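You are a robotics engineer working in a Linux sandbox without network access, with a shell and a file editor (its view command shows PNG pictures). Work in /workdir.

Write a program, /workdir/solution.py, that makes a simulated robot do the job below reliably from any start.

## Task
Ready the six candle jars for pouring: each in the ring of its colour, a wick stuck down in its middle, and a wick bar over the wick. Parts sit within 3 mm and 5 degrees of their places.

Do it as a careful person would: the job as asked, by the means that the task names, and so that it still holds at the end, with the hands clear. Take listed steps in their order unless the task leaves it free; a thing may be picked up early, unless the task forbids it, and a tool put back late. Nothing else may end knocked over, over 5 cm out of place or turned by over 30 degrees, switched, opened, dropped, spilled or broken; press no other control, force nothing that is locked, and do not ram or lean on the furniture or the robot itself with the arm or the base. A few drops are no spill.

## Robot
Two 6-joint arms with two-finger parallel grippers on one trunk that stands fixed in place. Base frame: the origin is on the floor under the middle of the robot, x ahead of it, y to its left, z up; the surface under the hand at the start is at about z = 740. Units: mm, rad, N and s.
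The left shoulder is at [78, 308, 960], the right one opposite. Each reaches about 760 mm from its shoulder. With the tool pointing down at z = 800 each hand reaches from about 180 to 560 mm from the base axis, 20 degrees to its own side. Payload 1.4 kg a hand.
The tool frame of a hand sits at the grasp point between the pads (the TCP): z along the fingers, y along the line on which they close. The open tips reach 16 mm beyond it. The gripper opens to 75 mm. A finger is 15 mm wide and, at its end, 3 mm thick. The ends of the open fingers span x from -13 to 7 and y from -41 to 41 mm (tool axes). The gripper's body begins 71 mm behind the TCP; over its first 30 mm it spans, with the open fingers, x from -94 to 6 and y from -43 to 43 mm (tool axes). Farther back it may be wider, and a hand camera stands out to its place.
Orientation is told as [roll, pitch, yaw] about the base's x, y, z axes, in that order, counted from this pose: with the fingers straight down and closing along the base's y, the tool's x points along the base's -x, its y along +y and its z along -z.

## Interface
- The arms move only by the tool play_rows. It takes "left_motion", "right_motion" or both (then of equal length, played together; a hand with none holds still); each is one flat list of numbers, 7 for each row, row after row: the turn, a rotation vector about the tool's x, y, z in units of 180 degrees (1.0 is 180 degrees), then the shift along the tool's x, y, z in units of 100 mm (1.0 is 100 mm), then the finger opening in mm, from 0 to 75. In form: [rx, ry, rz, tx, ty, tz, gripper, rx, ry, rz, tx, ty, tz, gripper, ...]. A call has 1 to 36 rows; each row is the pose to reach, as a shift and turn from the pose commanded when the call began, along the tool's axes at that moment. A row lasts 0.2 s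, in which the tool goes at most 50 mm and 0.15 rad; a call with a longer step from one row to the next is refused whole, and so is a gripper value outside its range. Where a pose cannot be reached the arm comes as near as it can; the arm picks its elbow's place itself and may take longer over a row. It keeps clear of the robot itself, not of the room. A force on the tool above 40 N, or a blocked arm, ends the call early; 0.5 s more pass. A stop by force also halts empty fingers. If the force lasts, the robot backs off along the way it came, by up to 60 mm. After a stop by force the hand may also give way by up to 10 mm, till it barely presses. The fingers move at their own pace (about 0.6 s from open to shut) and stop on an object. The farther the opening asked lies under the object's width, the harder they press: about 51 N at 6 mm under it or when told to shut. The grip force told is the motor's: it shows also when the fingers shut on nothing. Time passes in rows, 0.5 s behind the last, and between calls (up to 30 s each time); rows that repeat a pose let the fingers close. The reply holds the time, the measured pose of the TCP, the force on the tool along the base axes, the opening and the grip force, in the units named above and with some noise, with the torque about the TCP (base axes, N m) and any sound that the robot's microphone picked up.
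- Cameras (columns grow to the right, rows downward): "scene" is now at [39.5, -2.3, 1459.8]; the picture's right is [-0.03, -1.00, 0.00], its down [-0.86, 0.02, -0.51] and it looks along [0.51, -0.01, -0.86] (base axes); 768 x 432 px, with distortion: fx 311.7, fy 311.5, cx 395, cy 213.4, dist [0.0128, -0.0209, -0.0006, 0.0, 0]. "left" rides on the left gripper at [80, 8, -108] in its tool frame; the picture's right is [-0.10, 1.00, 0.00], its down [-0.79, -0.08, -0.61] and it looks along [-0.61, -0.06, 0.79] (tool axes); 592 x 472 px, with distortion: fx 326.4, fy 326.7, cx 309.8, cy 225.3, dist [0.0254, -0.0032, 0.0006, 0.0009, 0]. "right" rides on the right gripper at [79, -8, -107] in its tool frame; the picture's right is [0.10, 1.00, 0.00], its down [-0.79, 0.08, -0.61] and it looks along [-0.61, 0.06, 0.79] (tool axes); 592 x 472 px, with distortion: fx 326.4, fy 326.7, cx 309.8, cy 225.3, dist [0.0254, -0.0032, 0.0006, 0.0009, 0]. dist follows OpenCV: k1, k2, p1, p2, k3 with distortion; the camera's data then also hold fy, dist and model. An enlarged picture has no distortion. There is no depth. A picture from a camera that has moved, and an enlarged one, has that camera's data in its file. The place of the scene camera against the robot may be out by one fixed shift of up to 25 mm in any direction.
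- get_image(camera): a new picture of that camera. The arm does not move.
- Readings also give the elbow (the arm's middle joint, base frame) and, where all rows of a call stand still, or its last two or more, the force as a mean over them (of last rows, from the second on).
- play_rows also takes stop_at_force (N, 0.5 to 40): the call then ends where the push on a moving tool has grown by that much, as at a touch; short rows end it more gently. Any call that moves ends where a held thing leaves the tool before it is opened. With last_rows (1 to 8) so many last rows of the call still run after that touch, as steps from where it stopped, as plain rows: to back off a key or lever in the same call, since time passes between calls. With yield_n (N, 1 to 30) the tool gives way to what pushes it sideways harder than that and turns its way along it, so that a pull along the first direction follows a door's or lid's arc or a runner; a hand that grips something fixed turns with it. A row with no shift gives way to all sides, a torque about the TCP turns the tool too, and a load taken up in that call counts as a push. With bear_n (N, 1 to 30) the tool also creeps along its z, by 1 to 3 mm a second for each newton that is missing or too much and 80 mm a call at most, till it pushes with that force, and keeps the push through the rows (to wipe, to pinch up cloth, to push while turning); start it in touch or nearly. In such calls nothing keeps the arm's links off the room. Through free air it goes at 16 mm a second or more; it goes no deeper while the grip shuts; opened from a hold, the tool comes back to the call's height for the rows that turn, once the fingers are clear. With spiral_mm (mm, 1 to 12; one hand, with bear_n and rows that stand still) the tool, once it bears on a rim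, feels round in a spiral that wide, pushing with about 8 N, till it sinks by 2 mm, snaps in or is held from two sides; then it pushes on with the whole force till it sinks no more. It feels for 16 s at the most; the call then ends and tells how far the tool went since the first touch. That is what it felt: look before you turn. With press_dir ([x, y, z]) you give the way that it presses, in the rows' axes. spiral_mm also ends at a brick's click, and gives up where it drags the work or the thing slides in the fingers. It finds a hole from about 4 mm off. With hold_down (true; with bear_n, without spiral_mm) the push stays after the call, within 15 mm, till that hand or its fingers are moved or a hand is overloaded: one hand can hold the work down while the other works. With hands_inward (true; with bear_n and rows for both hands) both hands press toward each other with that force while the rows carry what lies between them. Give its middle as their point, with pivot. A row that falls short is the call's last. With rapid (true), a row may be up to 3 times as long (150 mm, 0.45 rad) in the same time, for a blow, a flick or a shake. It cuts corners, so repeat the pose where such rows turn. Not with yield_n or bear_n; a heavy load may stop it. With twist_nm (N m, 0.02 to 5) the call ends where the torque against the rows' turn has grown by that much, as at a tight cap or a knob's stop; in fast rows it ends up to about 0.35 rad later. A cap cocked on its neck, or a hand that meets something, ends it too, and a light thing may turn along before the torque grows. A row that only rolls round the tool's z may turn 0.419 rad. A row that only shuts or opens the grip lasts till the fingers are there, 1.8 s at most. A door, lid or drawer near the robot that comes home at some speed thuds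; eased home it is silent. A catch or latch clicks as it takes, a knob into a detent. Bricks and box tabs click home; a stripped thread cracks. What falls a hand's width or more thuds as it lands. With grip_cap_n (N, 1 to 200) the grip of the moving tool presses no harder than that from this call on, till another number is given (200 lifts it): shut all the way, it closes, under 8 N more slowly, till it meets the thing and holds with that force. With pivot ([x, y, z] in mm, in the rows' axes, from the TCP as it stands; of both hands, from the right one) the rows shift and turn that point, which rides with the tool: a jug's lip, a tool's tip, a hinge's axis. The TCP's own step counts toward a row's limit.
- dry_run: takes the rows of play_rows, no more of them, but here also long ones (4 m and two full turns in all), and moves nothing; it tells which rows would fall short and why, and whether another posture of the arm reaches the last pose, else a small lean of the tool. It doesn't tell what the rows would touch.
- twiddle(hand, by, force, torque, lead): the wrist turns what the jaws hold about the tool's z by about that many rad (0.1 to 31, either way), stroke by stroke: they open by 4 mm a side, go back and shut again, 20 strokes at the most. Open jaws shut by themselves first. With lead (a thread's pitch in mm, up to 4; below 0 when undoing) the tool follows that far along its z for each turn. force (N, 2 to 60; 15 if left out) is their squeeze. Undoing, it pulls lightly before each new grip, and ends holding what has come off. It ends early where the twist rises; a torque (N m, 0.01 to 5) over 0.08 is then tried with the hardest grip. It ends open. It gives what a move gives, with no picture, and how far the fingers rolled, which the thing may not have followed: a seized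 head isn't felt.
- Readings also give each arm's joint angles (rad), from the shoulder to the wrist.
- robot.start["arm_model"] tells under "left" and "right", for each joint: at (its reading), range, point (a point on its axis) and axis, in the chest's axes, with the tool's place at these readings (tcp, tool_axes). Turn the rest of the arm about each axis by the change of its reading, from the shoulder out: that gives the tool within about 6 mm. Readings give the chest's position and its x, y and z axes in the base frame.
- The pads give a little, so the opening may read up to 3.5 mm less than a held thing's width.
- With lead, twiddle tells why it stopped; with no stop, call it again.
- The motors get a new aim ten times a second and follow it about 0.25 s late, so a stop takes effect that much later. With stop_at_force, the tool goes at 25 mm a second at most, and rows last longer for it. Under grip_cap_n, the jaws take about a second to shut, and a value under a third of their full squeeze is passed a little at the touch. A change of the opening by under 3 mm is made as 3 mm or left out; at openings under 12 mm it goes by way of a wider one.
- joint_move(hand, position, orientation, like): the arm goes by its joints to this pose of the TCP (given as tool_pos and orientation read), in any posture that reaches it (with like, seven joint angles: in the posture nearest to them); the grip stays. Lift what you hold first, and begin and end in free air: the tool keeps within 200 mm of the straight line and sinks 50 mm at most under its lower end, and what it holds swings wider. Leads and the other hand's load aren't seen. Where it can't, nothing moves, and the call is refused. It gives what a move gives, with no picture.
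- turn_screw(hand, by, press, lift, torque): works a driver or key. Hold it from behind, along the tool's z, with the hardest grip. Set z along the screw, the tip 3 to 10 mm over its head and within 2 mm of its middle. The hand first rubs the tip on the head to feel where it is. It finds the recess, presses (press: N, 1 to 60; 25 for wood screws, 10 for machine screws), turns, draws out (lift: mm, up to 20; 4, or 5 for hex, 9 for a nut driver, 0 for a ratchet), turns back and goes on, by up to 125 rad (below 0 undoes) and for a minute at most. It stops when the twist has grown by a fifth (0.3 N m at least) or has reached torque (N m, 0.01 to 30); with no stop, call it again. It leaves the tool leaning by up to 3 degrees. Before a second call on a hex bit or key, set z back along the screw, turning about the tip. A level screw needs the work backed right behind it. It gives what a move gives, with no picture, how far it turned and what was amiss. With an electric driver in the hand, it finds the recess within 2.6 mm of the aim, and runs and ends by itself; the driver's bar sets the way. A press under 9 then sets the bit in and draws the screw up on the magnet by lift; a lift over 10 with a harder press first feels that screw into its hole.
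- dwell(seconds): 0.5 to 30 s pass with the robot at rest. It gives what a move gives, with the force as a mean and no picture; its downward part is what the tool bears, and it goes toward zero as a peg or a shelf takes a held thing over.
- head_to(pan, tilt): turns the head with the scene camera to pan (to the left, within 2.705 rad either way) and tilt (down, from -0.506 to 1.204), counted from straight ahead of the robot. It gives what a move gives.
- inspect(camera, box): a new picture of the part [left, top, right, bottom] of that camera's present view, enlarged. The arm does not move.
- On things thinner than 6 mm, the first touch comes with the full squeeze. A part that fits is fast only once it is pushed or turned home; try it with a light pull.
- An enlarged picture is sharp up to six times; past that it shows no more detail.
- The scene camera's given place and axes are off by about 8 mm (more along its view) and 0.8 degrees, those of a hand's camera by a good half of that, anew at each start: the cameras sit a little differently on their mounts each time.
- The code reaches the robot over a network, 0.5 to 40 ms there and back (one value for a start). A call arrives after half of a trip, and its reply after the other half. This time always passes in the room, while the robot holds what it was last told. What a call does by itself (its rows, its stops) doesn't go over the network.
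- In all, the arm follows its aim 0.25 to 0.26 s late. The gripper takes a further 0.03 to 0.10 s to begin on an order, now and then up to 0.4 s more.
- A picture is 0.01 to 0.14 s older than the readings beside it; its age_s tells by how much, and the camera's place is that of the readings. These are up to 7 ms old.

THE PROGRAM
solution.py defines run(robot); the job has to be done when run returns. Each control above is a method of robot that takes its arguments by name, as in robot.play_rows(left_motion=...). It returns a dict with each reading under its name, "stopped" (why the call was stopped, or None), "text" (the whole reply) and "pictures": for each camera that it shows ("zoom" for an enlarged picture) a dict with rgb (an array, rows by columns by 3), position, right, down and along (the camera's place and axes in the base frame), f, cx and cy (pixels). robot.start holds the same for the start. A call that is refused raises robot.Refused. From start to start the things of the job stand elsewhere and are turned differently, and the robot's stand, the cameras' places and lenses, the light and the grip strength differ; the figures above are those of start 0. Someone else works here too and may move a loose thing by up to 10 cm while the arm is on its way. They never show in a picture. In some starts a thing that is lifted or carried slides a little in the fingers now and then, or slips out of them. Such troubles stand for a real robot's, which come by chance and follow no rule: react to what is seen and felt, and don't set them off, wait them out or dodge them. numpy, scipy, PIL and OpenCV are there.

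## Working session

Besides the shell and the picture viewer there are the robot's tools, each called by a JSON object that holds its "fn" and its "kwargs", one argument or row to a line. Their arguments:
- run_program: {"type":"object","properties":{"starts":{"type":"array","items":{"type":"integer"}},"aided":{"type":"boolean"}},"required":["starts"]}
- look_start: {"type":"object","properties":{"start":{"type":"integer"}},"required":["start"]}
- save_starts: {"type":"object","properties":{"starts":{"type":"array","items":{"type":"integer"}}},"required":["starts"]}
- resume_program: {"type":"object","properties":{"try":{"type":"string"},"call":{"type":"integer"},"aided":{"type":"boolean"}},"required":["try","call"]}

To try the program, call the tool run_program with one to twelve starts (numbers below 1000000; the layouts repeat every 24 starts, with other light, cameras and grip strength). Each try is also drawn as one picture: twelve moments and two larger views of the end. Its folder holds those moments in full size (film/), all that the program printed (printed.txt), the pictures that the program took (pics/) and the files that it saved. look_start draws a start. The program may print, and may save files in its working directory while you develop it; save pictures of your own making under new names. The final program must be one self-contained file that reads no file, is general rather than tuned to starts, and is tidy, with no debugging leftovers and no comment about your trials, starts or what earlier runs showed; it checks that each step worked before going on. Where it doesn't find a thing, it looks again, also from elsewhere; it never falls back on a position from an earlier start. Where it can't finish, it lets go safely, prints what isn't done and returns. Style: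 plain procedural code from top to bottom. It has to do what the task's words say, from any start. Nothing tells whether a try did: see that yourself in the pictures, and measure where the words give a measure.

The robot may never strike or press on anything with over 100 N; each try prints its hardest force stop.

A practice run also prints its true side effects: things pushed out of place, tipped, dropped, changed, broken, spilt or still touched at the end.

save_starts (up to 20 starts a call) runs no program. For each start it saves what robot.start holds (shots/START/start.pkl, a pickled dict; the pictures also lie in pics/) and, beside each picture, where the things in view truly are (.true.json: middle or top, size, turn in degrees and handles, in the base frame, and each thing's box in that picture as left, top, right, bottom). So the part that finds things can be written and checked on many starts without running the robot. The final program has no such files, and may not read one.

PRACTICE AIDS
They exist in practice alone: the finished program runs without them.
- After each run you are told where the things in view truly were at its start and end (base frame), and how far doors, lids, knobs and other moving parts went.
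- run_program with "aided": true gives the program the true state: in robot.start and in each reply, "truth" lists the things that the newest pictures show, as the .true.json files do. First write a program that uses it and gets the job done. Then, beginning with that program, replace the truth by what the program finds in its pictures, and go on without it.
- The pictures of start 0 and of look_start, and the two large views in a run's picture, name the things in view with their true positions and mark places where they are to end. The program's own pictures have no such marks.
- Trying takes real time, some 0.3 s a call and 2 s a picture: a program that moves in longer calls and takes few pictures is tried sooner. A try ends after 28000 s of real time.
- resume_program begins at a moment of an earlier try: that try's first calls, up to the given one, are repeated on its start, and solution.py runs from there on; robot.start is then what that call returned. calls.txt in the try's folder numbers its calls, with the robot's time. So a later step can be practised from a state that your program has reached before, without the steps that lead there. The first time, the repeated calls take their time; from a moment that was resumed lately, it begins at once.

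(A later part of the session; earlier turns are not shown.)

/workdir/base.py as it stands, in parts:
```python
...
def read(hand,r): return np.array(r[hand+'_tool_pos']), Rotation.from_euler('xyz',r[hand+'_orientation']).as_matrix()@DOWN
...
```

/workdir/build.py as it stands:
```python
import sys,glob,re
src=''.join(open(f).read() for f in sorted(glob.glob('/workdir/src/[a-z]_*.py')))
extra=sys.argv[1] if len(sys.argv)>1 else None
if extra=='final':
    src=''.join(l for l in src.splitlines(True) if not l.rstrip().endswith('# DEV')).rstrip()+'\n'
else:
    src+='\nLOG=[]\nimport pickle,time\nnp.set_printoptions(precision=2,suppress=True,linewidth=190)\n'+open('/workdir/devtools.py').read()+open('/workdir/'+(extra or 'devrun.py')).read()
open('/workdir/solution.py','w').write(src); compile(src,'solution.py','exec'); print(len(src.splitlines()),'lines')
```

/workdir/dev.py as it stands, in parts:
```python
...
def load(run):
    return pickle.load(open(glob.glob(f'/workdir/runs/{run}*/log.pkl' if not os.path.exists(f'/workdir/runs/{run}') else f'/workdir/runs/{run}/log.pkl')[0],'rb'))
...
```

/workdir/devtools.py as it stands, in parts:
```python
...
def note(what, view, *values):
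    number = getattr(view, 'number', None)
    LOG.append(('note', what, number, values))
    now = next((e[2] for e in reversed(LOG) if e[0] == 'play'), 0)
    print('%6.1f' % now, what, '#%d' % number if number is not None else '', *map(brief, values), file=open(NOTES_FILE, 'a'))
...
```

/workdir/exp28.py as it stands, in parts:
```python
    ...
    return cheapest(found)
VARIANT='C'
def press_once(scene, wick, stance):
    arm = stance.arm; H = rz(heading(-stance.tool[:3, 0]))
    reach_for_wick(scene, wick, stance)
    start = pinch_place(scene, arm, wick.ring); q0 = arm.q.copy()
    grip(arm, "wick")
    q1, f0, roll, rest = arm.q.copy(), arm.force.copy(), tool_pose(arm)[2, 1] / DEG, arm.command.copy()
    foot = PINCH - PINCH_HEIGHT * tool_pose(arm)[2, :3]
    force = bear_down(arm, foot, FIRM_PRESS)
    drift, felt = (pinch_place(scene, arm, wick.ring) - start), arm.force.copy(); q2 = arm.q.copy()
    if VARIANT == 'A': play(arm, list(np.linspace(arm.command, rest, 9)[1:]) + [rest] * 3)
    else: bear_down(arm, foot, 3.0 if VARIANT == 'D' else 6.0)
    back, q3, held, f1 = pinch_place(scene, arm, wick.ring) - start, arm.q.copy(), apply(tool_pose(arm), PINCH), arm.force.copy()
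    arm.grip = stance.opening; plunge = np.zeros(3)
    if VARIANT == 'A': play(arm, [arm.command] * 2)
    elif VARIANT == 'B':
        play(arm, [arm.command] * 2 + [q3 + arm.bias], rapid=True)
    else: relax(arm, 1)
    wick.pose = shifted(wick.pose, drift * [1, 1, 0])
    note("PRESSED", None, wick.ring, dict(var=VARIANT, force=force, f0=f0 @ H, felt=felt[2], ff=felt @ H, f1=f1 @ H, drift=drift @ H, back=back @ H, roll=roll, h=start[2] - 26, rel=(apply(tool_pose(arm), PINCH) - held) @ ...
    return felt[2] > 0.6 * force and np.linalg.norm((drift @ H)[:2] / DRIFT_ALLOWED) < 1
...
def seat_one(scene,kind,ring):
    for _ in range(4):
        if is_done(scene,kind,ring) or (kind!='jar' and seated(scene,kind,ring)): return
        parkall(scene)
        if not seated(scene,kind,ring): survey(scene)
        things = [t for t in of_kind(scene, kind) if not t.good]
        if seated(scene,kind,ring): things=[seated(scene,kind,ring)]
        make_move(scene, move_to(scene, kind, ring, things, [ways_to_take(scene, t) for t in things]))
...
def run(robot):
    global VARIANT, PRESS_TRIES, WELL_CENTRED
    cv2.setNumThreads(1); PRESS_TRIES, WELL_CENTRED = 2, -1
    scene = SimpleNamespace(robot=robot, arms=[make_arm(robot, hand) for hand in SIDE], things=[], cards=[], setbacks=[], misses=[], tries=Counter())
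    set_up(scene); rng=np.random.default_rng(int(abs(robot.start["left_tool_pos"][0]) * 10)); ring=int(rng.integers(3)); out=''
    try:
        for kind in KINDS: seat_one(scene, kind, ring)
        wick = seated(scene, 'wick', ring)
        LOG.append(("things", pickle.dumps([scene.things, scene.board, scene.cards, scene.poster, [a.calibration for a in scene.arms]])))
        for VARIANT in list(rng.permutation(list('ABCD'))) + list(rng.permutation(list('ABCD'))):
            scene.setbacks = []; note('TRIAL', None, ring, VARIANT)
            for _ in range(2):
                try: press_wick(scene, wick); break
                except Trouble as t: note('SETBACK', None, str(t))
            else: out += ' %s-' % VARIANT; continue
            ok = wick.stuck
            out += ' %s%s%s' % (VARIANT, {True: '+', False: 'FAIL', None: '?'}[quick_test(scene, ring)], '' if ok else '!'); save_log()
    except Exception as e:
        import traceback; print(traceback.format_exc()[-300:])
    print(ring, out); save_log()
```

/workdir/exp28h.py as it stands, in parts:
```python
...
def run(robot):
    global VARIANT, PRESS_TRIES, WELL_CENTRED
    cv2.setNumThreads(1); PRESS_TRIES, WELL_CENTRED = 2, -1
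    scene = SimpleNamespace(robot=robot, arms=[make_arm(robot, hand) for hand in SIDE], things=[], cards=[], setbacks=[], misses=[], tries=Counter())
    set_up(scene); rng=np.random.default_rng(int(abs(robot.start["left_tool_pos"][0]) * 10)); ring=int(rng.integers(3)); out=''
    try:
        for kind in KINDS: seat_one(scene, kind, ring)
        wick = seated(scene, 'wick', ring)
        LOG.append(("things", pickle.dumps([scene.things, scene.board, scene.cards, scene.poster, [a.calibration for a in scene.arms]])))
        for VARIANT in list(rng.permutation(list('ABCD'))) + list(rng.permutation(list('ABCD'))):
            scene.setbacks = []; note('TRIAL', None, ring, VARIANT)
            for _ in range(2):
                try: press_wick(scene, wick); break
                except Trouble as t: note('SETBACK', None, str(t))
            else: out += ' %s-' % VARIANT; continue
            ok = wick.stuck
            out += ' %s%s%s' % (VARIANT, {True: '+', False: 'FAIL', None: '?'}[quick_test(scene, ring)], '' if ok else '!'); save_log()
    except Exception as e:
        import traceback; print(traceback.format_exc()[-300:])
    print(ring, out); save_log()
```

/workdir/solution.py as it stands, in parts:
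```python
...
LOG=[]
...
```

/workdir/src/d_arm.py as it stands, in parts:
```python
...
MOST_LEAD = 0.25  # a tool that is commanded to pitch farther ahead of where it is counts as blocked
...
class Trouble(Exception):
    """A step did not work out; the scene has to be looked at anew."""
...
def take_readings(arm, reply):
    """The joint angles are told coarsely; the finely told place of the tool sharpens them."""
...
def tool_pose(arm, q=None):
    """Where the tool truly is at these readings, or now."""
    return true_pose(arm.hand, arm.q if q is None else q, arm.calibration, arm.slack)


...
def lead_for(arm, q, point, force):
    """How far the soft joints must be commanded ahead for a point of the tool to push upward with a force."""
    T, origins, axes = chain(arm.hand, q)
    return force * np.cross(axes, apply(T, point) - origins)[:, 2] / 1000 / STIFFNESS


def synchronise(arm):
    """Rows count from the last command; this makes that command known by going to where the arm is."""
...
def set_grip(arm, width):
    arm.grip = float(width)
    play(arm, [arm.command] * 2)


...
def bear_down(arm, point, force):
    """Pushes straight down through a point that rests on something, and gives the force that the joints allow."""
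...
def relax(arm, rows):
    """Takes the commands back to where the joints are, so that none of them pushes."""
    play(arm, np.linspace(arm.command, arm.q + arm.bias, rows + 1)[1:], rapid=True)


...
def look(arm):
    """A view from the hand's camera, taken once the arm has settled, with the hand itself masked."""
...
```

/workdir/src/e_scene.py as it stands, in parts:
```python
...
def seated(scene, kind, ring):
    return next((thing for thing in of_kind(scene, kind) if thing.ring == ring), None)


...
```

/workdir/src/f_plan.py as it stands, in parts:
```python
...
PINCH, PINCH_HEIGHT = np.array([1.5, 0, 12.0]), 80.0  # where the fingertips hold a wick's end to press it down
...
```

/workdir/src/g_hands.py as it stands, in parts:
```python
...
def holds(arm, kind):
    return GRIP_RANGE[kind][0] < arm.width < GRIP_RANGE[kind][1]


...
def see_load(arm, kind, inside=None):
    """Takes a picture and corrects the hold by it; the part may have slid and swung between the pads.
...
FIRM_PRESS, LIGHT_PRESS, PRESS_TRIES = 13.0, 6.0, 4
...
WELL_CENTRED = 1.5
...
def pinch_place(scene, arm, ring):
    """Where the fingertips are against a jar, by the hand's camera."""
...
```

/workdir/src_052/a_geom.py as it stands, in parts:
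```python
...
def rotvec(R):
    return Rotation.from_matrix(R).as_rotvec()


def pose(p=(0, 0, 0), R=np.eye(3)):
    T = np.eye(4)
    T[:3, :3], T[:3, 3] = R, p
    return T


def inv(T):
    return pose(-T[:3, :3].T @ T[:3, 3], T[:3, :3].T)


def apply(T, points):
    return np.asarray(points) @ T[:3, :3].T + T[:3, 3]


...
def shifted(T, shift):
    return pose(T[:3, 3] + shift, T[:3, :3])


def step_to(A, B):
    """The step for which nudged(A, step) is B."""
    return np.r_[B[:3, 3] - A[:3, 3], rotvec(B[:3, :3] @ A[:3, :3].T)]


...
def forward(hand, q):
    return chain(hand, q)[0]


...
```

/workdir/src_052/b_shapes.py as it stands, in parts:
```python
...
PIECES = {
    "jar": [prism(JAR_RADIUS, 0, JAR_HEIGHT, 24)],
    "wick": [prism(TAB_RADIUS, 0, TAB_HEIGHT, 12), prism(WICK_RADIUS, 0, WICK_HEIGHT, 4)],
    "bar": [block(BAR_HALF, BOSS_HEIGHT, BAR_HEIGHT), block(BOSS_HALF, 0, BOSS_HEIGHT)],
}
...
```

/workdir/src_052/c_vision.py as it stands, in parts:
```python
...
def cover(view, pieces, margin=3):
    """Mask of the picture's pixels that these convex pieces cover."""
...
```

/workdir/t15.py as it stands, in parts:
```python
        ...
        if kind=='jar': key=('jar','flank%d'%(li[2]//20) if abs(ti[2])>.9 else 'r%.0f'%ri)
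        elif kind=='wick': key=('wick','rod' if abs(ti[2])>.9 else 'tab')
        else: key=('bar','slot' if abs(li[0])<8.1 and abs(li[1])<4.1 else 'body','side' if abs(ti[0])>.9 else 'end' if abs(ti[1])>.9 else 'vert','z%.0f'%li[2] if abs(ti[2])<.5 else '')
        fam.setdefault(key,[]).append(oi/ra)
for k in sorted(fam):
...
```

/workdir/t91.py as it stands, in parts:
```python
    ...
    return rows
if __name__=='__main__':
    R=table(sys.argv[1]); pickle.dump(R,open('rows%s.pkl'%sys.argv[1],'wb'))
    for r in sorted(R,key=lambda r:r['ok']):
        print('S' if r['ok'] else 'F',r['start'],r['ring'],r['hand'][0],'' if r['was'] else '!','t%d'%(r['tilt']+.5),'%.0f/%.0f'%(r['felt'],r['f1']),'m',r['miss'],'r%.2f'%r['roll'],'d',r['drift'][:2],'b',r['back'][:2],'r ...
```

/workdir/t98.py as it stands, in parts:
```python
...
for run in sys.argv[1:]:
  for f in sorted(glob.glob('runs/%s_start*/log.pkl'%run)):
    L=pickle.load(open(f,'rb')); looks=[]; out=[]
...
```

```bash
cd /workdir; cat > t99.py <<'E'
from dev import *
np.set_printoptions(precision=1,suppress=True,linewidth=250,sign=' ',floatmode='fixed')
def table(run):
    rows=[]
    for f in sorted(glob.glob('runs/%s_start*/log.pkl'%run)):
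        L=pickle.load(open(f,'rb'))
        for e in L:
            if e[0]!='note': continue
            v=e[3]
            if e[1]=='at wick': aw=v
            if e[1]=='PRESSED': last=dict(v[1],miss=aw[0])
            if e[1]=='RESULT': rows.append(dict(last,start=int(f.split('start')[1].split('/')[0]),ring=v[0],ok=v[1],a=v[2],c=v[3]))
    return rows
if __name__=='__main__':
    R=table(sys.argv[1]); pickle.dump(R,open('rows%s.pkl'%sys.argv[1],'wb'))
    s=lambda x: str(x).replace('[ ','[').replace('  ',' ')
    for r in R:
      if r['ok'] is not None:
        print('S' if r['ok'] else 'F',r['start'],r['var'],r['hand'][0],'t%d'%(r['tilt']+.5),'%.0f/%.0f'%(r['felt'],r['f1'][2]),'r%.1f'%r['roll'],'d',s(r['drift']),'b',s(r['back']),'rel',s(r['rel'].round().astype(int)),'h%.0f'%r['h'],s(r['a']['wick'][[0,1,3]].astype(int)),s(r['c']['wick'][[0,1,3]].astype(int)))
E
python3 t99.py 054
```

```text
F 1 B r t25 13/6 r0.0 d [0.1 -0.1 -0.2] b [-0.5 0.4 -0.2] rel [-3 -1 -7] h2 [-2 1 0] [-1 -7 2]
F 1 A r t25 15/-0 r0.0 d [-0.7 -0.1 0.3] b [-1.6 1.7 0.6] rel [0 0 0] h3 [-1 3 0] [-1 -7 5]
S 1 C r t25 13/9 r-0.1 d [-0.2 -0.2 -0.7] b [-0.8 -0.1 -0.6] rel [1 -1 3] h4 [-1 -1 0] [-2 -2 2]
F 1 D r t25 16/5 r0.1 d [-0.4 0.8 -0.0] b [-0.5 0.5 -0.1] rel [-2 0 0] h-0 [-3 5 2] [-2 -7 2]
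S 1 C r t25 15/10 r0.2 d [0.5 -0.2 -0.8] b [-0.0 0.1 -0.4] rel [-3 0 -5] h-0 [-2 0 0] [-1 0 0]
F 1 A r t25 15/-0 r0.0 d [3.0 1.1 -2.9] b [0.6 0.1 -0.3] rel [0 0 0] h-3 [2 1 0] [0 -6 4]
S 1 B r t25 13/9 r-0.1 d [-0.0 -0.2 -0.4] b [-0.3 -0.2 -0.4] rel [-1 -1 -3] h-1 [-2 0 0] [-2 0 2]
F 1 D r t25 15/5 r-0.0 d [0.7 -0.0 -2.0] b [0.3 0.1 -1.2] rel [0 0 0] h2 [-4 6 1] [-1 -8 1]
S 19 B r t33 13/8 r0.1 d [0.9 0.0 -0.4] b [0.6 0.2 -0.4] rel [-4 0 -5] h-0 [0 -1 0] [0 -1 0]
S 19 C r t33 13/7 r0.1 d [-0.0 0.8 -0.8] b [-0.7 0.5 -0.3] rel [-5 0 -5] h-0 [-1 -1 0] [-1 -1 0]
F 19 A r t33 12/1 r0.1 d [0.4 -0.4 -0.8] b [0.9 -0.3 1.1] rel [1 0 0] h-0 [0 0 0] [0 -7 1]
S 19 D r t33 12/4 r0.1 d [0.5 0.5 0.2] b [0.0 0.8 0.5] rel [0 0 1] h-3 [1 -2 0] [0 -1 0]
F 19 D r t33 12/6 r-0.0 d [0.7 0.3 -0.6] b [-0.1 0.1 -0.2] rel [1 0 2] h-0 [0 -2 0] [0 -7 1]
S 19 C r t33 12/9 r-0.0 d [0.1 -0.1 -1.1] b [-0.3 -0.1 -0.9] rel [0 0 1] h4 [1 -1 0] [1 -2 0]
F 19 B r t33 13/7 r-0.1 d [0.3 -0.2 -1.1] b [-0.2 -0.0 -0.9] rel [-2 0 -6] h1 [1 -2 0] [1 -7 1]
S 19 A r t33 13/0 r0.0 d [1.0 0.0 -0.6] b [0.1 0.0 -0.1] rel [0 0 0] h1 [0 -3 0] [0 -2 0]
F 3 C l t25 12/6 r0.0 d [0.3 -0.0 -0.7] b [-0.3 0.3 -0.2] rel [-3 0 -2] h1 [-1 0 0] [-2 -6 2]
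F 3 A l t25 15/0 r0.0 d [1.3 -0.4 -0.4] b [1.0 -0.3 0.1] rel [0 0 0] h3 [-1 -1 0] [-1 -7 0]
F 3 D l t25 14/4 r-0.1 d [0.1 -0.4 -1.5] b [-0.6 -0.6 -0.8] rel [-1 0 -4] h-4 [-1 1 0] [-1 -8 1]
S 3 B l t33 14/10 r0.0 d [-0.5 -0.0 0.1] b [0.3 -0.2 -0.3] rel [-2 0 -7] h0 [0 -2 0] [0 -2 0]
F 3 D l t25 12/4 r0.0 d [0.8 -1.1 -1.4] b [0.1 -0.9 -0.7] rel [-1 0 -2] h1 [3 -1 0] [0 -7 4]
S 3 B l t33 15/8 r0.0 d [-0.6 -0.3 0.7] b [0.7 -0.8 -0.5] rel [-3 -1 -9] h3 [-1 0 0] [-1 1 0]
S 3 C l t25 14/7 r0.0 d [1.3 0.0 -0.9] b [0.7 0.2 -0.6] rel [0 0 2] h0 [-1 0 0] [-2 0 0]
F 3 A l t25 14/0 r0.0 d [0.9 0.1 -1.0] b [0.4 0.2 -0.5] rel [0 0 0] h3 [0 -1 0] [1 -6 1]
F 5 A l t25 16/0 r-0.1 d [0.2 0.1 -1.2] b [-0.2 0.4 0.5] rel [0 0 0] h-0 [1 -1 0] [2 -8 2]
F 52 A l t40 11/-0 r-0.1 d [0.1 0.0 -0.1] b [-0.3 0.0 -0.2] rel [0 0 0] h3 [0 -2 0] [-2 -7 2]
S 52 B l t40 10/8 r0.1 d [0.8 -0.3 -0.6] b [0.9 -0.0 -0.4] rel [-4 0 -5] h4 [1 2 0] [0 2 0]
S 52 C l t40 11/9 r0.0 d [1.2 -1.1 -1.2] b [-0.3 -1.0 -0.3] rel [0 0 2] h4 [2 0 0] [2 0 0]
S 52 D l t40 11/5 r0.0 d [0.4 -0.0 -0.7] b [0.4 -0.4 -0.3] rel [-1 0 1] h2 [0 2 0] [1 2 0]
S 52 B l t40 10/8 r-0.1 d [1.0 -0.7 -0.9] b [1.0 -0.4 -0.7] rel [-3 0 -7] h4 [2 0 0] [1 1 0]
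F 52 A l t40 11/0 r-0.1 d [1.0 -0.5 -0.4] b [0.5 0.2 0.6] rel [-1 0 0] h5 [1 0 0] [1 -7 4]
S 52 D l t40 12/5 r0.0 d [-1.0 -0.5 -0.6] b [-0.8 -0.5 -0.4] rel [-1 0 0] h-2 [2 0 0] [2 0 0]
F 53 A l t25 14/0 r0.1 d [1.0 -0.5 -0.6] b [0.6 0.1 0.1] rel [0 0 0] h3 [1 0 0] [0 -6 2]
S 53 D l t25 14/4 r0.1 d [0.6 -0.6 -0.3] b [0.1 -0.4 0.2] rel [-1 0 -1] h1 [0 0 0] [1 -1 2]
F 53 B l t25 15/9 r0.1 d [-0.0 -2.2 0.0] b [1.0 -2.3 -1.1] rel [-2 0 -4] h2 [-3 -2 0] [-2 -7 3]
S 53 C l t25 14/8 r0.0 d [0.8 -0.2 -0.8] b [0.0 0.1 -0.2] rel [-2 0 -2] h2 [0 0 0] [1 -1 0]
S 53 D l t25 13/3 r0.0 d [0.6 -0.2 -0.3] b [0.2 -0.1 0.4] rel [-1 0 2] h2 [0 1 0] [0 0 0]
F 53 A l t25 14/-0 r0.0 d [0.5 0.1 -0.7] b [0.1 -0.2 0.2] rel [1 0 0] h2 [0 -1 0] [0 -7 1]
S 53 B l t25 14/9 r-0.0 d [0.2 -0.2 -0.9] b [-0.0 -0.3 -0.4] rel [-7 0 -8] h-0 [0 -1 0] [0 -1 0]
S 53 C l t25 14/8 r-0.1 d [0.4 -0.2 -1.4] b [0.1 -0.2 -1.1] rel [1 0 2] h3 [0 0 0] [0 0 0]
F 56 D r t33 11/4 r0.1 d [0.5 0.4 -0.9] b [0.3 -0.2 -0.3] rel [1 0 0] h1 [-1 -1 0] [-1 7 4]
F 56 C r t33 11/7 r-0.1 d [0.7 -0.5 -0.9] b [0.6 -0.5 -0.8] rel [1 0 2] h3 [1 0 0] [3 -7 2]
F 56 B r t33 13/8 r0.1 d [0.9 -0.1 -1.9] b [0.8 0.2 -1.9] rel [1 0 3] h3 [0 -1 0] [2 -6 1]
F 56 A r t33 11/-1 r-0.0 d [0.2 -0.0 -0.7] b [1.4 0.1 2.5] rel [0 0 0] h1 [3 1 0] [2 -7 2]
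F 56 C r t33 12/11 r0.0 d [0.8 -0.3 -0.4] b [0.2 -0.5 -0.4] rel [-1 1 2] h4 [-2 -2 0] [-1 -7 2]
F 56 B r t33 11/9 r0.0 d [-1.9 -0.4 -0.6] b [-2.2 -0.4 -0.4] rel [-2 -1 1] h1 [-3 -3 0] [-1 7 8]
F 56 A l t40 14/0 r-0.1 d [0.2 -0.4 -0.5] b [0.6 -0.2 0.2] rel [0 0 0] h-0 [-1 2 0] [2 -8 2]
F 56 D r t33 12/11 r-0.1 d [-0.4 0.3 -0.9] b [-1.0 -0.2 -0.5] rel [-1 0 2] h-5 [0 -1 0] [-2 -6 0]
S 57 D r t33 12/5 r-0.0 d [-0.3 -0.1 0.3] b [-0.5 -0.0 1.2] rel [-1 0 0] h1 [-1 0 0] [-1 1 0]
S 57 C r t33 12/8 r0.2 d [0.6 1.9 -1.5] b [-0.6 0.7 -0.7] rel [-1 0 2] h2 [-4 -1 0] [-4 -1 0]
S 57 B r t33 12/10 r0.0 d [-0.3 0.2 -0.6] b [-0.2 0.2 -0.1] rel [-1 0 -3] h-1 [1 0 0] [1 1 0]
S 57 D r t33 11/4 r0.2 d [-0.3 -0.2 -0.3] b [-0.7 -0.3 0.4] rel [-1 0 -1] h1 [0 1 0] [-1 1 2]
S 57 C r t33 10/8 r0.1 d [0.8 0.1 -1.1] b [-0.8 0.1 0.8] rel [-1 -1 0] h-1 [-2 0 0] [-2 1 0]
S 57 B r t33 12/6 r-0.0 d [0.1 -0.1 -0.3] b [-0.0 -0.2 -0.7] rel [-2 0 -2] h1 [0 1 0] [0 1 0]
F 57 A r t33 11/-1 r-0.1 d [0.5 -0.2 -0.3] b [0.0 -0.1 0.2] rel [0 0 0] h2 [0 2 0] [0 8 2]
F 58 D l t33 14/3 r0.1 d [-1.0 -0.3 0.3] b [-0.4 -0.2 -0.4] rel [0 0 0] h2 [0 1 0] [-1 7 2]
S 58 B l t33 13/8 r0.0 d [0.8 -0.6 -1.0] b [-0.3 -0.2 -0.4] rel [-3 0 -8] h3 [-1 0 0] [-1 0 0]
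S 58 A l t33 13/1 r0.2 d [-1.2 0.2 1.8] b [0.4 -0.5 0.1] rel [0 0 0] h0 [1 0 0] [1 0 0]
F 58 C l t33 14/9 r-0.0 d [0.8 -0.1 -0.5] b [0.7 -0.5 -0.9] rel [-1 0 -1] h-1 [0 0 0] [-1 7 1]
S 58 B l t33 14/9 r-0.0 d [1.0 -0.4 -1.2] b [0.9 -0.2 -0.7] rel [-3 0 -8] h1 [0 0 0] [0 0 0]
S 58 D l t33 13/5 r-0.1 d [1.3 -0.9 -0.6] b [0.9 -0.5 -0.1] rel [1 0 2] h-0 [1 0 0] [1 0 0]
S 58 C l t33 13/7 r0.1 d [-0.5 0.1 -0.2] b [0.3 -0.4 -0.8] rel [1 0 2] h1 [-1 1 0] [0 2 0]
F 58 A l t33 14/0 r-0.1 d [-0.2 0.2 0.0] b [1.0 0.1 0.7] rel [-1 0 0] h-1 [1 1 0] [0 8 4]
```

```bash
cd /workdir; cat > t100.py <<'E'
from dev import *
R=pickle.load(open('rows054.pkl','rb'))
s=lambda x: ' '.join('%3d'%v for v in np.round(x))
for r in R:
    if r['ok'] is not None and r['start'] in (56,57,58,3,1):
        print('S' if r['ok'] else 'F','%2d'%r['start'],r['var'],r['hand'][0],'t%d'%(r['tilt']+.5),'f0',s(r['f0']),'ff',s(r['ff']),'f1',s(r['f1']),'| dq',s(r['dq'][1:4]),'| dq2',s(r['dq2'][1:4]),'| dq3',s(r['dq3'][1:4]))
E
python3 t100.py
```

```text
F  1 B r t25 f0   3   0   0 ff  -3   0  13 f1  -1  -1   6 | dq  10  -1  14 | dq2  -2  -2  -2 | dq3  18 -11  17
F  1 A r t25 f0  -6  -1   0 ff   3   0  15 f1   0   0   0 | dq   5   6   3 | dq2 -11   8 -14 | dq3   0   0   0
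S  1 C r t25 f0  -1  -1   0 ff  -3   0  13 f1  -1  -1   9 | dq   6   1  12 | dq2   1  -6  -1 | dq3  -4  -2   0
F  1 D r t25 f0   1  -1   1 ff   2   0  16 f1  -5   0   5 | dq   4   6   2 | dq2  -3  -2  -2 | dq3  -3   5   3
S  1 C r t25 f0   3   0   1 ff   2   1  15 f1   4   0  10 | dq   4   7   0 | dq2  -6   5  -8 | dq3  -2  21 -13
F  1 A r t25 f0   2   0   0 ff   3   1  15 f1  -2   0   0 | dq   5   5   2 | dq2  -4  -5  -2 | dq3   0   0   0
S  1 B r t25 f0  -2   0   0 ff  -2   0  13 f1   2   0   9 | dq   0  15  -4 | dq2   1  -7   0 | dq3  12 -12  11
F  1 D r t25 f0   1   0   0 ff   3   0  15 f1  -4   1   5 | dq   8   2   7 | dq2  -6   3  -6 | dq3   1  -2   1
F  3 C l t25 f0   1   0   0 ff  -6   0  12 f1  -6   1   6 | dq   9  -3  11 | dq2   3 -12   7 | dq3  -3  12   0
F  3 A l t25 f0   1   1   1 ff   1   0  15 f1  -6   0   0 | dq   6   0   6 | dq2  -7   2  -7 | dq3   0   1  -1
F  3 D l t25 f0   0   0   0 ff   2  -1  14 f1   0  -1   4 | dq   2   9   0 | dq2  -6   5  -7 | dq3  -2  17 -14
S  3 B l t33 f0   3   0   0 ff   3  -1  14 f1   2   1  10 | dq   2   9   0 | dq2  -2   1  -5 | dq3  14   0   2
F  3 D l t25 f0  -8   3   0 ff  -4   1  12 f1   5  -1   4 | dq  -8  29 -17 | dq2  -7   5 -10 | dq3   0   4   0
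S  3 B l t33 f0   0   1   0 ff   2  -1  15 f1  -2  -1   8 | dq   5   0   7 | dq2  -2   0  -4 | dq3  17   0   4
S  3 C l t25 f0   6   0   2 ff  -3   0  14 f1  -4   0   7 | dq   5   3   3 | dq2  -1  -3  -1 | dq3  -3  -1   1
F  3 A l t25 f0  -4   1   1 ff   0   0  14 f1  -7  -1   0 | dq   5   4   1 | dq2  -3  -5  -1 | dq3   0   0   0
F 56 D r t33 f0   1   0   1 ff  -6   1  11 f1  -5   0   4 | dq  13  -8  14 | dq2   0  -9   2 | dq3   6 -13  10
F 56 C r t33 f0   0   0   0 ff   1   0  11 f1  -1   0   7 | dq  15 -13  17 | dq2   6 -17   9 | dq3   1 -11   8
F 56 B r t33 f0   6  -1   0 ff   2  -1  13 f1   2   0   8 | dq   9   0   7 | dq2   8 -22  14 | dq3   2 -17  12
F 56 A r t33 f0  -1   0   0 ff   4   1  11 f1  -5   0  -1 | dq   9   0   4 | dq2  -9  -6  -3 | dq3   0   0   0
F 56 C r t33 f0  -5   0   0 ff   2   1  12 f1  -1   0  11 | dq  13 -10  13 | dq2  -2  -1  -1 | dq3  -6   4   2
F 56 B r t33 f0  -4   0   0 ff   0  -1  11 f1   2   0   9 | dq   7   2  14 | dq2  -4   3  -5 | dq3  -5   2   7
F 56 A l t40 f0  -2   0   0 ff   1   0  14 f1  -2   0   0 | dq  -2   8   5 | dq2   4 -12  -4 | dq3  -1   1  -1
F 56 D r t33 f0   1  -1   0 ff   3  -1  12 f1   0  -2  11 | dq   0  21 -11 | dq2  -7   3  -8 | dq3  -4   0   5
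S 57 D r t33 f0   1  -1   1 ff   1   0  12 f1  -3  -1   5 | dq   7   5   8 | dq2  -2  -6   0 | dq3  -2   2   4
S 57 C r t33 f0  -3   0  -1 ff   0   0  12 f1   0  -1   8 | dq   3   7   7 | dq2  -3   1  -6 | dq3  -5   2   6
S 57 B r t33 f0  -2   0   0 ff   1   0  12 f1   1   0  10 | dq   7   2   7 | dq2  -4   3  -9 | dq3   4   2   1
S 57 D r t33 f0   0  -1   1 ff  -1   0  11 f1  -5   0   4 | dq   6   3   8 | dq2  -5   0  -7 | dq3  -1   7  -4
S 57 C r t33 f0  -6   0   0 ff  -3   0  10 f1  -3  -1   8 | dq   8   0   9 | dq2  -1  -4  -3 | dq3  -4   7   1
S 57 B r t33 f0   1  -1  -1 ff   4   0  12 f1  -5   0   6 | dq   6   4   3 | dq2  -1  -1  -3 | dq3   0   2   6
F 57 A r t33 f0   2   0   1 ff   1   1  11 f1  -2   0  -1 | dq   9  -3  10 | dq2  -9   1  -8 | dq3   0   0   0
F 58 D l t33 f0  -2   1   0 ff  -3   0  14 f1  -3   0   3 | dq   7   0   7 | dq2  -4   0  -4 | dq3  -2   7  -5
S 58 B l t33 f0   0   0  -1 ff   4   0  13 f1  -5   1   8 | dq   6   2   5 | dq2  -3   4  -6 | dq3  13   2   5
S 58 A l t33 f0   3   0   0 ff  -1  -1  13 f1   7   1   1 | dq   6   0   7 | dq2 -11   8 -14 | dq3   0   0   0
F 58 C l t33 f0  -1   0   0 ff   4   0  14 f1   1   0   9 | dq   7   0   6 | dq2   3 -10   5 | dq3  -3   8  -4
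S 58 B l t33 f0  -1   0   0 ff   3   0  14 f1  -2  -1   9 | dq   6   3   3 | dq2  -2  -1  -3 | dq3  12   2   5
S 58 D l t33 f0   4   1   0 ff   4  -1  13 f1   2   0   5 | dq   4   5   4 | dq2  -2  -3  -5 | dq3  -2   0  -4
S 58 C l t33 f0  -4   0   0 ff  -2   0  13 f1  -3   0   7 | dq   8  -1  10 | dq2   0  -4  -1 | dq3  -3  -1  -4
F 58 A l t33 f0   3   1   1 ff   2   0  14 f1  -1   0   0 | dq   3   9  -3 | dq2  -3 -12   2 | dq3   0   1   2
```

```bash
cd /workdir; cat > t101.py <<'E'
from dev import *
np.set_printoptions(precision=1,suppress=True,linewidth=250,sign=' ',floatmode='fixed')
for run in sys.argv[1:]:
  for f in sorted(glob.glob('runs/%s_start*/log.pkl'%run)):
    L=pickle.load(open(f,'rb')); P=[e for e in L if e[0]=='play']; s=''
    for h in ('left','right'):
        Q=[e for e in P if e[1]==h]; dq=np.array([b[4]-a[4] for a,b in zip(Q,Q[1:])]); err=np.array([b[3]-b[4] for b in Q[1:]])*1e3; fz=np.array([abs(b[5][2]) for b in Q[1:]])
        fr=[];bi=[]
        for j in range(6):
            up=err[(dq[:,j]>0.01)&(dq[:,j]<0.2)&(fz<4),j]; dn=err[(dq[:,j]<-0.01)&(dq[:,j]>-0.2)&(fz<4),j]
            fr.append((np.median(up)-np.median(dn))/2 if len(up)>2 and len(dn)>2 else np.nan); bi.append((np.median(up)+np.median(dn))/2 if len(up)>2 and len(dn)>2 else np.nan)
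        s+=' %s fr%s b%s'%(h[0],np.array(fr).round().tolist(),np.array(bi)[1:4].round().tolist())
    d=[round(b[2]-a[2],1) for a,b in zip(P,P[1:]) if a[1]==b[1] and np.allclose(a[3],b[3]) and abs(a[6]-b[6])>8 and b[6]>a[6]]
    print(f[5:16],s.replace('.0','').replace(',',''),'open',np.percentile(d,[0,25,50,75,100]))
E
python3 t101.py 053 2>/dev/null
```

```text
053_start48  l fr[6 18 8 6 7 5] b[-4 -2 -2] r fr[5 16 9 6 6 8] b[-1 -4 1] open [ 1.0  1.1  1.2  1.2  2.0]
053_start49  l fr[4 17 5 5 6 4] b[-3 -5 -0] r fr[5 16 6 6 7 5] b[-2 -3 -1] open [ 0.9  1.1  1.1  1.1  2.6]
053_start50  l fr[5 17 7 6 6 4] b[-3 -2 -1] r fr[5 17 8 6 5 6] b[-2 -4 -1] open [ 0.9  1.1  1.1  1.2  1.5]
053_start51  l fr[6 17 9 7 8 5] b[-3 -3 -2] r fr[4 16 4 4 7 4] b[-3 -5 -2] open [ 1.1  1.1  1.1  1.5  2.4]
053_start52  l fr[4 17 7 6 5 4] b[-3 -3 -4] r fr[5 17 6 4 5 6] b[-2 -4 -1] open [ 0.9  1.1  1.1  1.2  1.6]
053_start53  l fr[4 17 7 4 3 4] b[-3 -2 -2] r fr[4 16 7 5 7 5] b[-2 -2 -2] open [ 0.9  1.1  1.2  1.4  2.0]
053_start54  l fr[6 17 6 6 5 4] b[-3 -2 -3] r fr[4 16 6 7 7 6] b[-3 -2 -2] open [ 0.9  1.1  1.1  1.5  2.0]
053_start55  l fr[4 19 6 3 9 5] b[-4 -4 -3] r fr[5 16 7 5 7 7] b[-2 -3 -1] open [ 0.9  1.1  1.2  1.2  2.4]
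053_start56  l fr[4 16 4 5 5 6] b[-3 -0 -3] r fr[4 16 6 7 5 6] b[-2 0 -2] open [ 0.9  1.1  1.1  1.2  1.2]
053_start57  l fr[4 16 7 6 4 5] b[-2 -3 -1] r fr[5 16 7 7 8 7] b[-2 -2 -2] open [ 0.9  1.1  1.1  1.2  2.0]
053_start58  l fr[4 18 8 6 6 5] b[-4 -3 -4] r fr[4 15 7 7 4 7] b[-1 -3 -1] open [ 0.9  1.1  1.1  1.2  1.2]
053_start59  l fr[3 17 6 9 10 6] b[-6 -2 -5] r fr[4 16 8 6 7 7] b[-1 -3 -1] open [ 0.9  1.1  1.1  1.2  2.0]
```

```bash
cd /workdir; cat > t102.py <<'E'
from dev import *
s=lambda x: ' '.join('%4d'%v for v in np.round(x))
for run in sys.argv[1:]:
    L=load(run); P=[]; n=0; print(run)
    for e in L:
        if e[0]=='play': P.append(e)
        if e[0]=='note' and e[1]=='PRESSED' and e[3][1]['var']=='B' and n<3:
            n+=1; q0=P[-5][4]
            for p in P[-5:]: print('  %.1f'%p[2],'cmd',s((p[3]-q0)*1e3),' q',s((p[4]-q0)*1e3),' f',s(p[5]),p[6],p[7], p[8]['text'].split('\n')[0][:60] if not p[8]['text'].startswith('time') else '')
            print()
E
python3 t102.py 054_start56 054_start58
```

```text
054_start56
  503.3 cmd    1   -1  -11    3   -1   -2  q    0    0    0    0    0    0  f    6    4    1 18.5 None 
  505.7 cmd    1   -1  -11    3   -1   -2  q    0    0    5   -8    2    0  f    5    2    0 1.5 None 
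  508.0 cmd    1   94   54  121   -4    1  q   -1   11    2    1    3    0  f    2    2   12 1.5 None 
  511.6 cmd    0   68   31   71   -1   -1  q   -1   18  -18   14    3   -2  f    1    0    9 1.5 None 
  514.3 cmd    0   19  -27   15    2   -4  q   -1   21  -35   26    2    0  f  -12   -6   -1 18.5 None 

  783.2 cmd    2    0   -8    5   -2   -3  q    0    0    0    0    0    0  f    0   -1   -1 17.5 None 
  785.5 cmd    2    0   -8    5   -2   -3  q    0    0    0    0    0    0  f    0    0    0 1.4 None 
  787.9 cmd    3   90   51  135   -6   -1  q    2    2   14   -4    0    0  f    2    1   11 1.4 None 
  791.5 cmd    5   57   45   74   -5   -2  q    1    0   13   -9   -2   -2  f    1    1    8 1.4 None 
  794.1 cmd    4   -1    7   -3   -4   -5  q    3    4   15    3   -4   -2  f   -3   -3   -2 18.4 None 

  800.1 cmd    3   -5   -4    1   -2   -2  q    0    0    0    0    0    0  f    1   -1   -1 18.4 None 
  802.5 cmd    3   -5   -4    1   -2   -2  q   -1   -1    2   -3    2    0  f   -4   -2    0 1.2 None 
  804.8 cmd    2   85   54  132   -3    0  q    0    6    4    8    4    0  f    1    1   12 1.2 None 
  808.4 cmd    3   59   34   87    1   -1  q    1    3    5    6    2    0  f    2    1    7 1.2 None 
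  811.0 cmd    4   -2    1    8    0   -2  q    2   -3    8   13   -3    0  f   -2   -2   -1 18.2 None 

054_start58
  390.2 cmd   -1    2   -3    0    2    2  q    0    0    0    0    0    0  f    0    0    0 17.5 None 
  392.5 cmd   -1    2   -3    0    2    2  q    1    0    0    0    0    0  f    0    0    0 1.7 None 
  394.9 cmd    0   96   56  125   18   -4  q   -1    7    1    5    5   -2  f    4   -1   13 1.7 None 
  398.5 cmd   -2   62   32   69   15   -3  q   -1    5   -2    4    4   -2  f    2    0    9 1.7 None 
  401.0 cmd   -2    6   -6    5    6    0  q   -2    7   -7   17    4    0  f  -13    6   -1 17.6 None 

  409.8 cmd   -2    1   -1    0    3    3  q    0    0    0    0    0    0  f   -2    1    0 17.6 None 
  412.1 cmd   -2    1   -1    0    3    3  q    0    0    0    0    0    0  f    0    0   -1 1.5 None 
  414.4 cmd   -2   96   60  122   17   -2  q   -2    6    2    5    6   -2  f    4   -2   14 1.5 None 
  418.0 cmd   -4   62   37   67   15   -1  q   -2    2    6   -1    4    0  f   -5    2    7 1.5 None 
  420.7 cmd   -4    3    6   -3    7    3  q   -3   15    8    3    6    1  f    4   -1   -1 17.5 None 

  708.8 cmd   -2    2    1   -4    0    2  q    0    0    0    0    0    0  f    0    0    0 17.5 None 
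  711.6 cmd   -2    2    1   -4    0    2  q    1    1   -1   -1   -2    0  f    1   -1    0 1.7 None 
  713.9 cmd   -1   98   60  119   14   -4  q    0    3   10   -3    2   -4  f    0    0   14 1.7 None 
  717.6 cmd   -2   60   46   58   11   -5  q    0    1    9   -8    2   -2  f    2   -1   10 1.7 None 
  720.2 cmd   -2    3   10  -11    4    0  q   -2    7   14  -14    3   -2  f   10   -4    0 17.6 None 
```

```bash
cd /workdir; cat > t103.py <<'E'
from dev import *
s=lambda x: ' '.join('%4d'%v for v in np.round(x))
rows=[]
for f in sorted(glob.glob('runs/04[0-9]_start*/log.pkl')+glob.glob('runs/05[0-2]_start*/log.pkl')):
    try: L=pickle.load(open(f,'rb'))
    except Exception: continue
    for e in L:
        if e[0]=='play':
            A,B=forward(e[1],e[3]),forward(e[1],e[4]); d=step_to(B,A); ang=np.linalg.norm(d[3:]); dist=np.linalg.norm(d[:3])
            if e[7] or ang>0.27: rows.append((ang,dist,f[5:17],e[2],e[5][2],e[6],(e[7] or '')[:110]))
print(len(rows))
for r in sorted(rows,reverse=True)[:400]:
    if r[-1] or r[0]>0.33: print('%.2f %.0f %s %.0f f%.0f w%.1f %s'%r)
E
python3 t103.py | head -70
```

```text
53
0.62 398 049_start4/l 360 f0 w0.0 stopped in row 4 (left hand): the held thing left the tool; the commanded pose is now the measured one
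0.58 194 041_start15/ 180 f2 w1.6 stopped in row 11 (right hand): the arm was blocked; the commanded pose is now the measured one
0.52 174 041_start7/l 171 f1 w1.5 stopped in row 11 (right hand): the arm was blocked; the commanded pose is now the measured one
0.51 170 041_start7/l 220 f2 w1.5 stopped in row 11 (right hand): the arm was blocked; the commanded pose is now the measured one
0.50 163 041_start21/ 411 f2 w1.6 stopped in row 11 (right hand): the arm was blocked; the commanded pose is now the measured one
0.49 163 041_start7/l 274 f4 w1.4 stopped in row 11 (right hand): the arm was blocked; the commanded pose is now the measured one
0.48 160 041_start14/ 172 f0 w1.7 stopped in row 11 (left hand): the arm was blocked; the commanded pose is now the measured one
0.47 156 041_start16/ 421 f1 w1.7 stopped in row 11 (right hand): the arm was blocked; the commanded pose is now the measured one
0.44 154 041_start15/ 234 f2 w1.6 stopped in row 11 (left hand): the arm was blocked; the commanded pose is now the measured one
0.43 149 041_start3/l 434 f1 w1.3 stopped in row 11 (right hand): the arm was blocked; the commanded pose is now the measured one
0.42 146 041_start15/ 286 f1 w1.6 stopped in row 11 (left hand): the arm was blocked; the commanded pose is now the measured one
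0.40 138 041_start17/ 173 f21 w1.6 
0.39 133 052_start4/l 500 f1 w1.7 stopped in row 9 (left hand): the arm was blocked; the commanded pose is now the measured one
0.38 133 041_start14/ 219 f21 w1.7 
0.38 132 052_start4/l 406 f1 w1.7 stopped in row 9 (left hand): the arm was blocked; the commanded pose is now the measured one
0.38 133 052_start4/l 298 f1 w1.3 stopped in row 9 (left hand): the arm was blocked; the commanded pose is now the measured one
0.38 131 052_start4/l 181 f0 w1.7 stopped in row 9 (left hand): the arm was blocked; the commanded pose is now the measured one
0.37 127 045_start22/ 459 f1 w1.5 stopped in row 9 (right hand): the arm was blocked; the commanded pose is now the measured one
0.36 121 041_start18/ 174 f20 w1.7 
0.36 121 041_start18/ 295 f16 w1.7 
0.35 128 040_start8/l 648 f22 w1.5 
0.34 116 041_start1/l 424 f16 w1.4 
0.21 61 048_start7/l 484 f0 w42.3 stopped in row 31 (right hand): the force on the tool passed its limit at 40 N (the readings are from after th
0.09 65 049_start7/l 1286 f-1 w52.4 stopped in row 12 (right hand): the force on the tool passed its limit at 40 N (the readings are from after th
0.08 29 051_start4/l 298 f1 w18.3 stopped in row 2 (left hand): the force on the tool passed its limit at 40 N (the readings are from after the 
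0.05 22 041_start14/ 220 f0 w13.5 stopped in row 2 (left hand): the force on the tool passed its limit at 40 N (the readings are from after the 
0.05 93 040_start8/l 649 f1 w16.3 stopped in row 2 (left hand): the force on the tool passed its limit at 40 N (the readings are from after the 
0.04 18 041_start18/ 296 f1 w15.7 stopped in row 2 (right hand): the force on the tool passed its limit at 40 N (the readings are from after the
0.04 103 049_start20/ 1661 f-3 w38.2 stopped in row 15 (right hand): the arm was blocked; the commanded pose is now the measured one
0.03 13 052_start2/l 213 f-1 w0.0 stopped in row 5 (left hand): the held thing left the tool; the commanded pose is now the measured one
0.02 12 051_start4/l 131 f-0 w0.0 stopped in row 6 (left hand): the held thing left the tool; the commanded pose is now the measured one
0.02 15 048_start3/l 300 f1 w1.5 stopped in row 7 (left hand): the held thing left the tool; the commanded pose is now the measured one
0.02 12 049_start20/ 462 f1 w0.0 stopped in row 6 (right hand): the held thing left the tool; the commanded pose is now the measured one
0.02 79 049_start20/ 1718 f1 w38.2 stopped in row 15 (right hand): the arm was blocked (forearm on something outside); the commanded pose is now 
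0.02 14 048_start4/l 1050 f-1 w0.0 stopped in row 6 (left hand): the held thing left the tool; the commanded pose is now the measured one
```

```bash
cd /workdir; python3 - <<'E'
s=open('exp28.py').read()
a=s.index("    force = bear_down(arm, foot, FIRM_PRESS)"); b=s.index("    wick.pose = shifted(wick.pose, drift")
s=s[:a]+'''    force = bear_down(arm, foot, 15.0)
    drift, felt = (pinch_place(scene, arm, wick.ring) - start), arm.force.copy(); q2 = arm.q.copy()
    back, q3, held, f1 = drift, arm.q.copy(), apply(tool_pose(arm), PINCH), arm.force.copy()
    if VARIANT == 'E':
        arm.grip = stance.opening; relax(arm, 1)
    else:
        peak = arm.command + lead_for(arm, arm.q, foot, force - 18.0); rest = arm.q + arm.bias
        ease = [rest] if abs((peak - rest)[1:4].sum()) < 0.43 else [(peak + rest) / 2, rest]
        cmds = [(arm.command + peak) / 2, peak, peak] + ease; start_, rows = inv(forward(arm.hand, arm.command)), []
        for k, q in enumerate(cmds):
            T = start_ @ forward(arm.hand, q); rows += [*(rotvec(T[:3, :3]) / np.pi), *(T[:3, 3] / 100), 0.0 if k < 3 else stance.opening]
        arm.grip = stance.opening
        try: reply = arm.robot.play_rows(rapid=True, **{arm.hand + "_motion": [float(v) for v in rows]})
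        except arm.robot.Refused as r: raise Trouble(str(r))
        arm.command = rest; take_readings(arm, reply)
        LOG.append(("play", arm.hand, reply["time_s"], arm.command.copy(), arm.q.copy(), arm.force, arm.width, reply["stopped"], {k:v for k,v in reply.items() if k in ("text","truth")}))
        if reply["stopped"]:
            note('STOP', None, reply['stopped']); synchronise(arm); set_grip(arm, stance.opening)
'''+s[b:]
s=s.replace("list(rng.permutation(list('ABCD'))) + list(rng.permutation(list('ABCD')))","'EHHEEHHE'")
s=s.replace("VARIANT='C'","VARIANT='E'; MOST_LEAD=0.29\nplain_see_load=see_load\ndef see_load(arm,kind,inside=None):\n    try: return plain_see_load(arm,kind,inside)\n    except Trouble:\n        if kind!='jar' or not holds(arm,kind): raise\n        view=look(arm); view.masked |= cover(view, [apply(view.tool @ arm.hold, piece) for piece in PIECES[kind]]); return view\n")
s=s.replace("        if seated(scene,kind,ring): things=","        if kind=='wick':\n            w0=[t['centre'] for t in scene.robot.start['truth'] if 'tabbed' in t['name']][0]; things=sorted(things,key=lambda t: np.linalg.norm(t.pose[:2,3]-w0[:2]))[:3]\n        if seated(scene,kind,ring): things=")
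s=s.replace("PRESS_TRIES, WELL_CENTRED = 2, -1","PRESS_TRIES, WELL_CENTRED = 1, -1")
open('exp29.py','w').write(s)
E
python3 build.py exp29.py
```

```text
2350 lines
```

```bash
cd /workdir; sed -i 's/rng=np.random.default_rng(int(abs(robot.start\["left_tool_pos"\]\[0\]) \* 10)); ring=int(rng.integers(3))/rng=np.random.default_rng(); ring=int(rng.choice([0,1,2,0,1,2,5]))/' exp29.py; grep -c "default_rng()" exp29.py; python3 build.py exp29.py
```

```text
1
2350 lines
```

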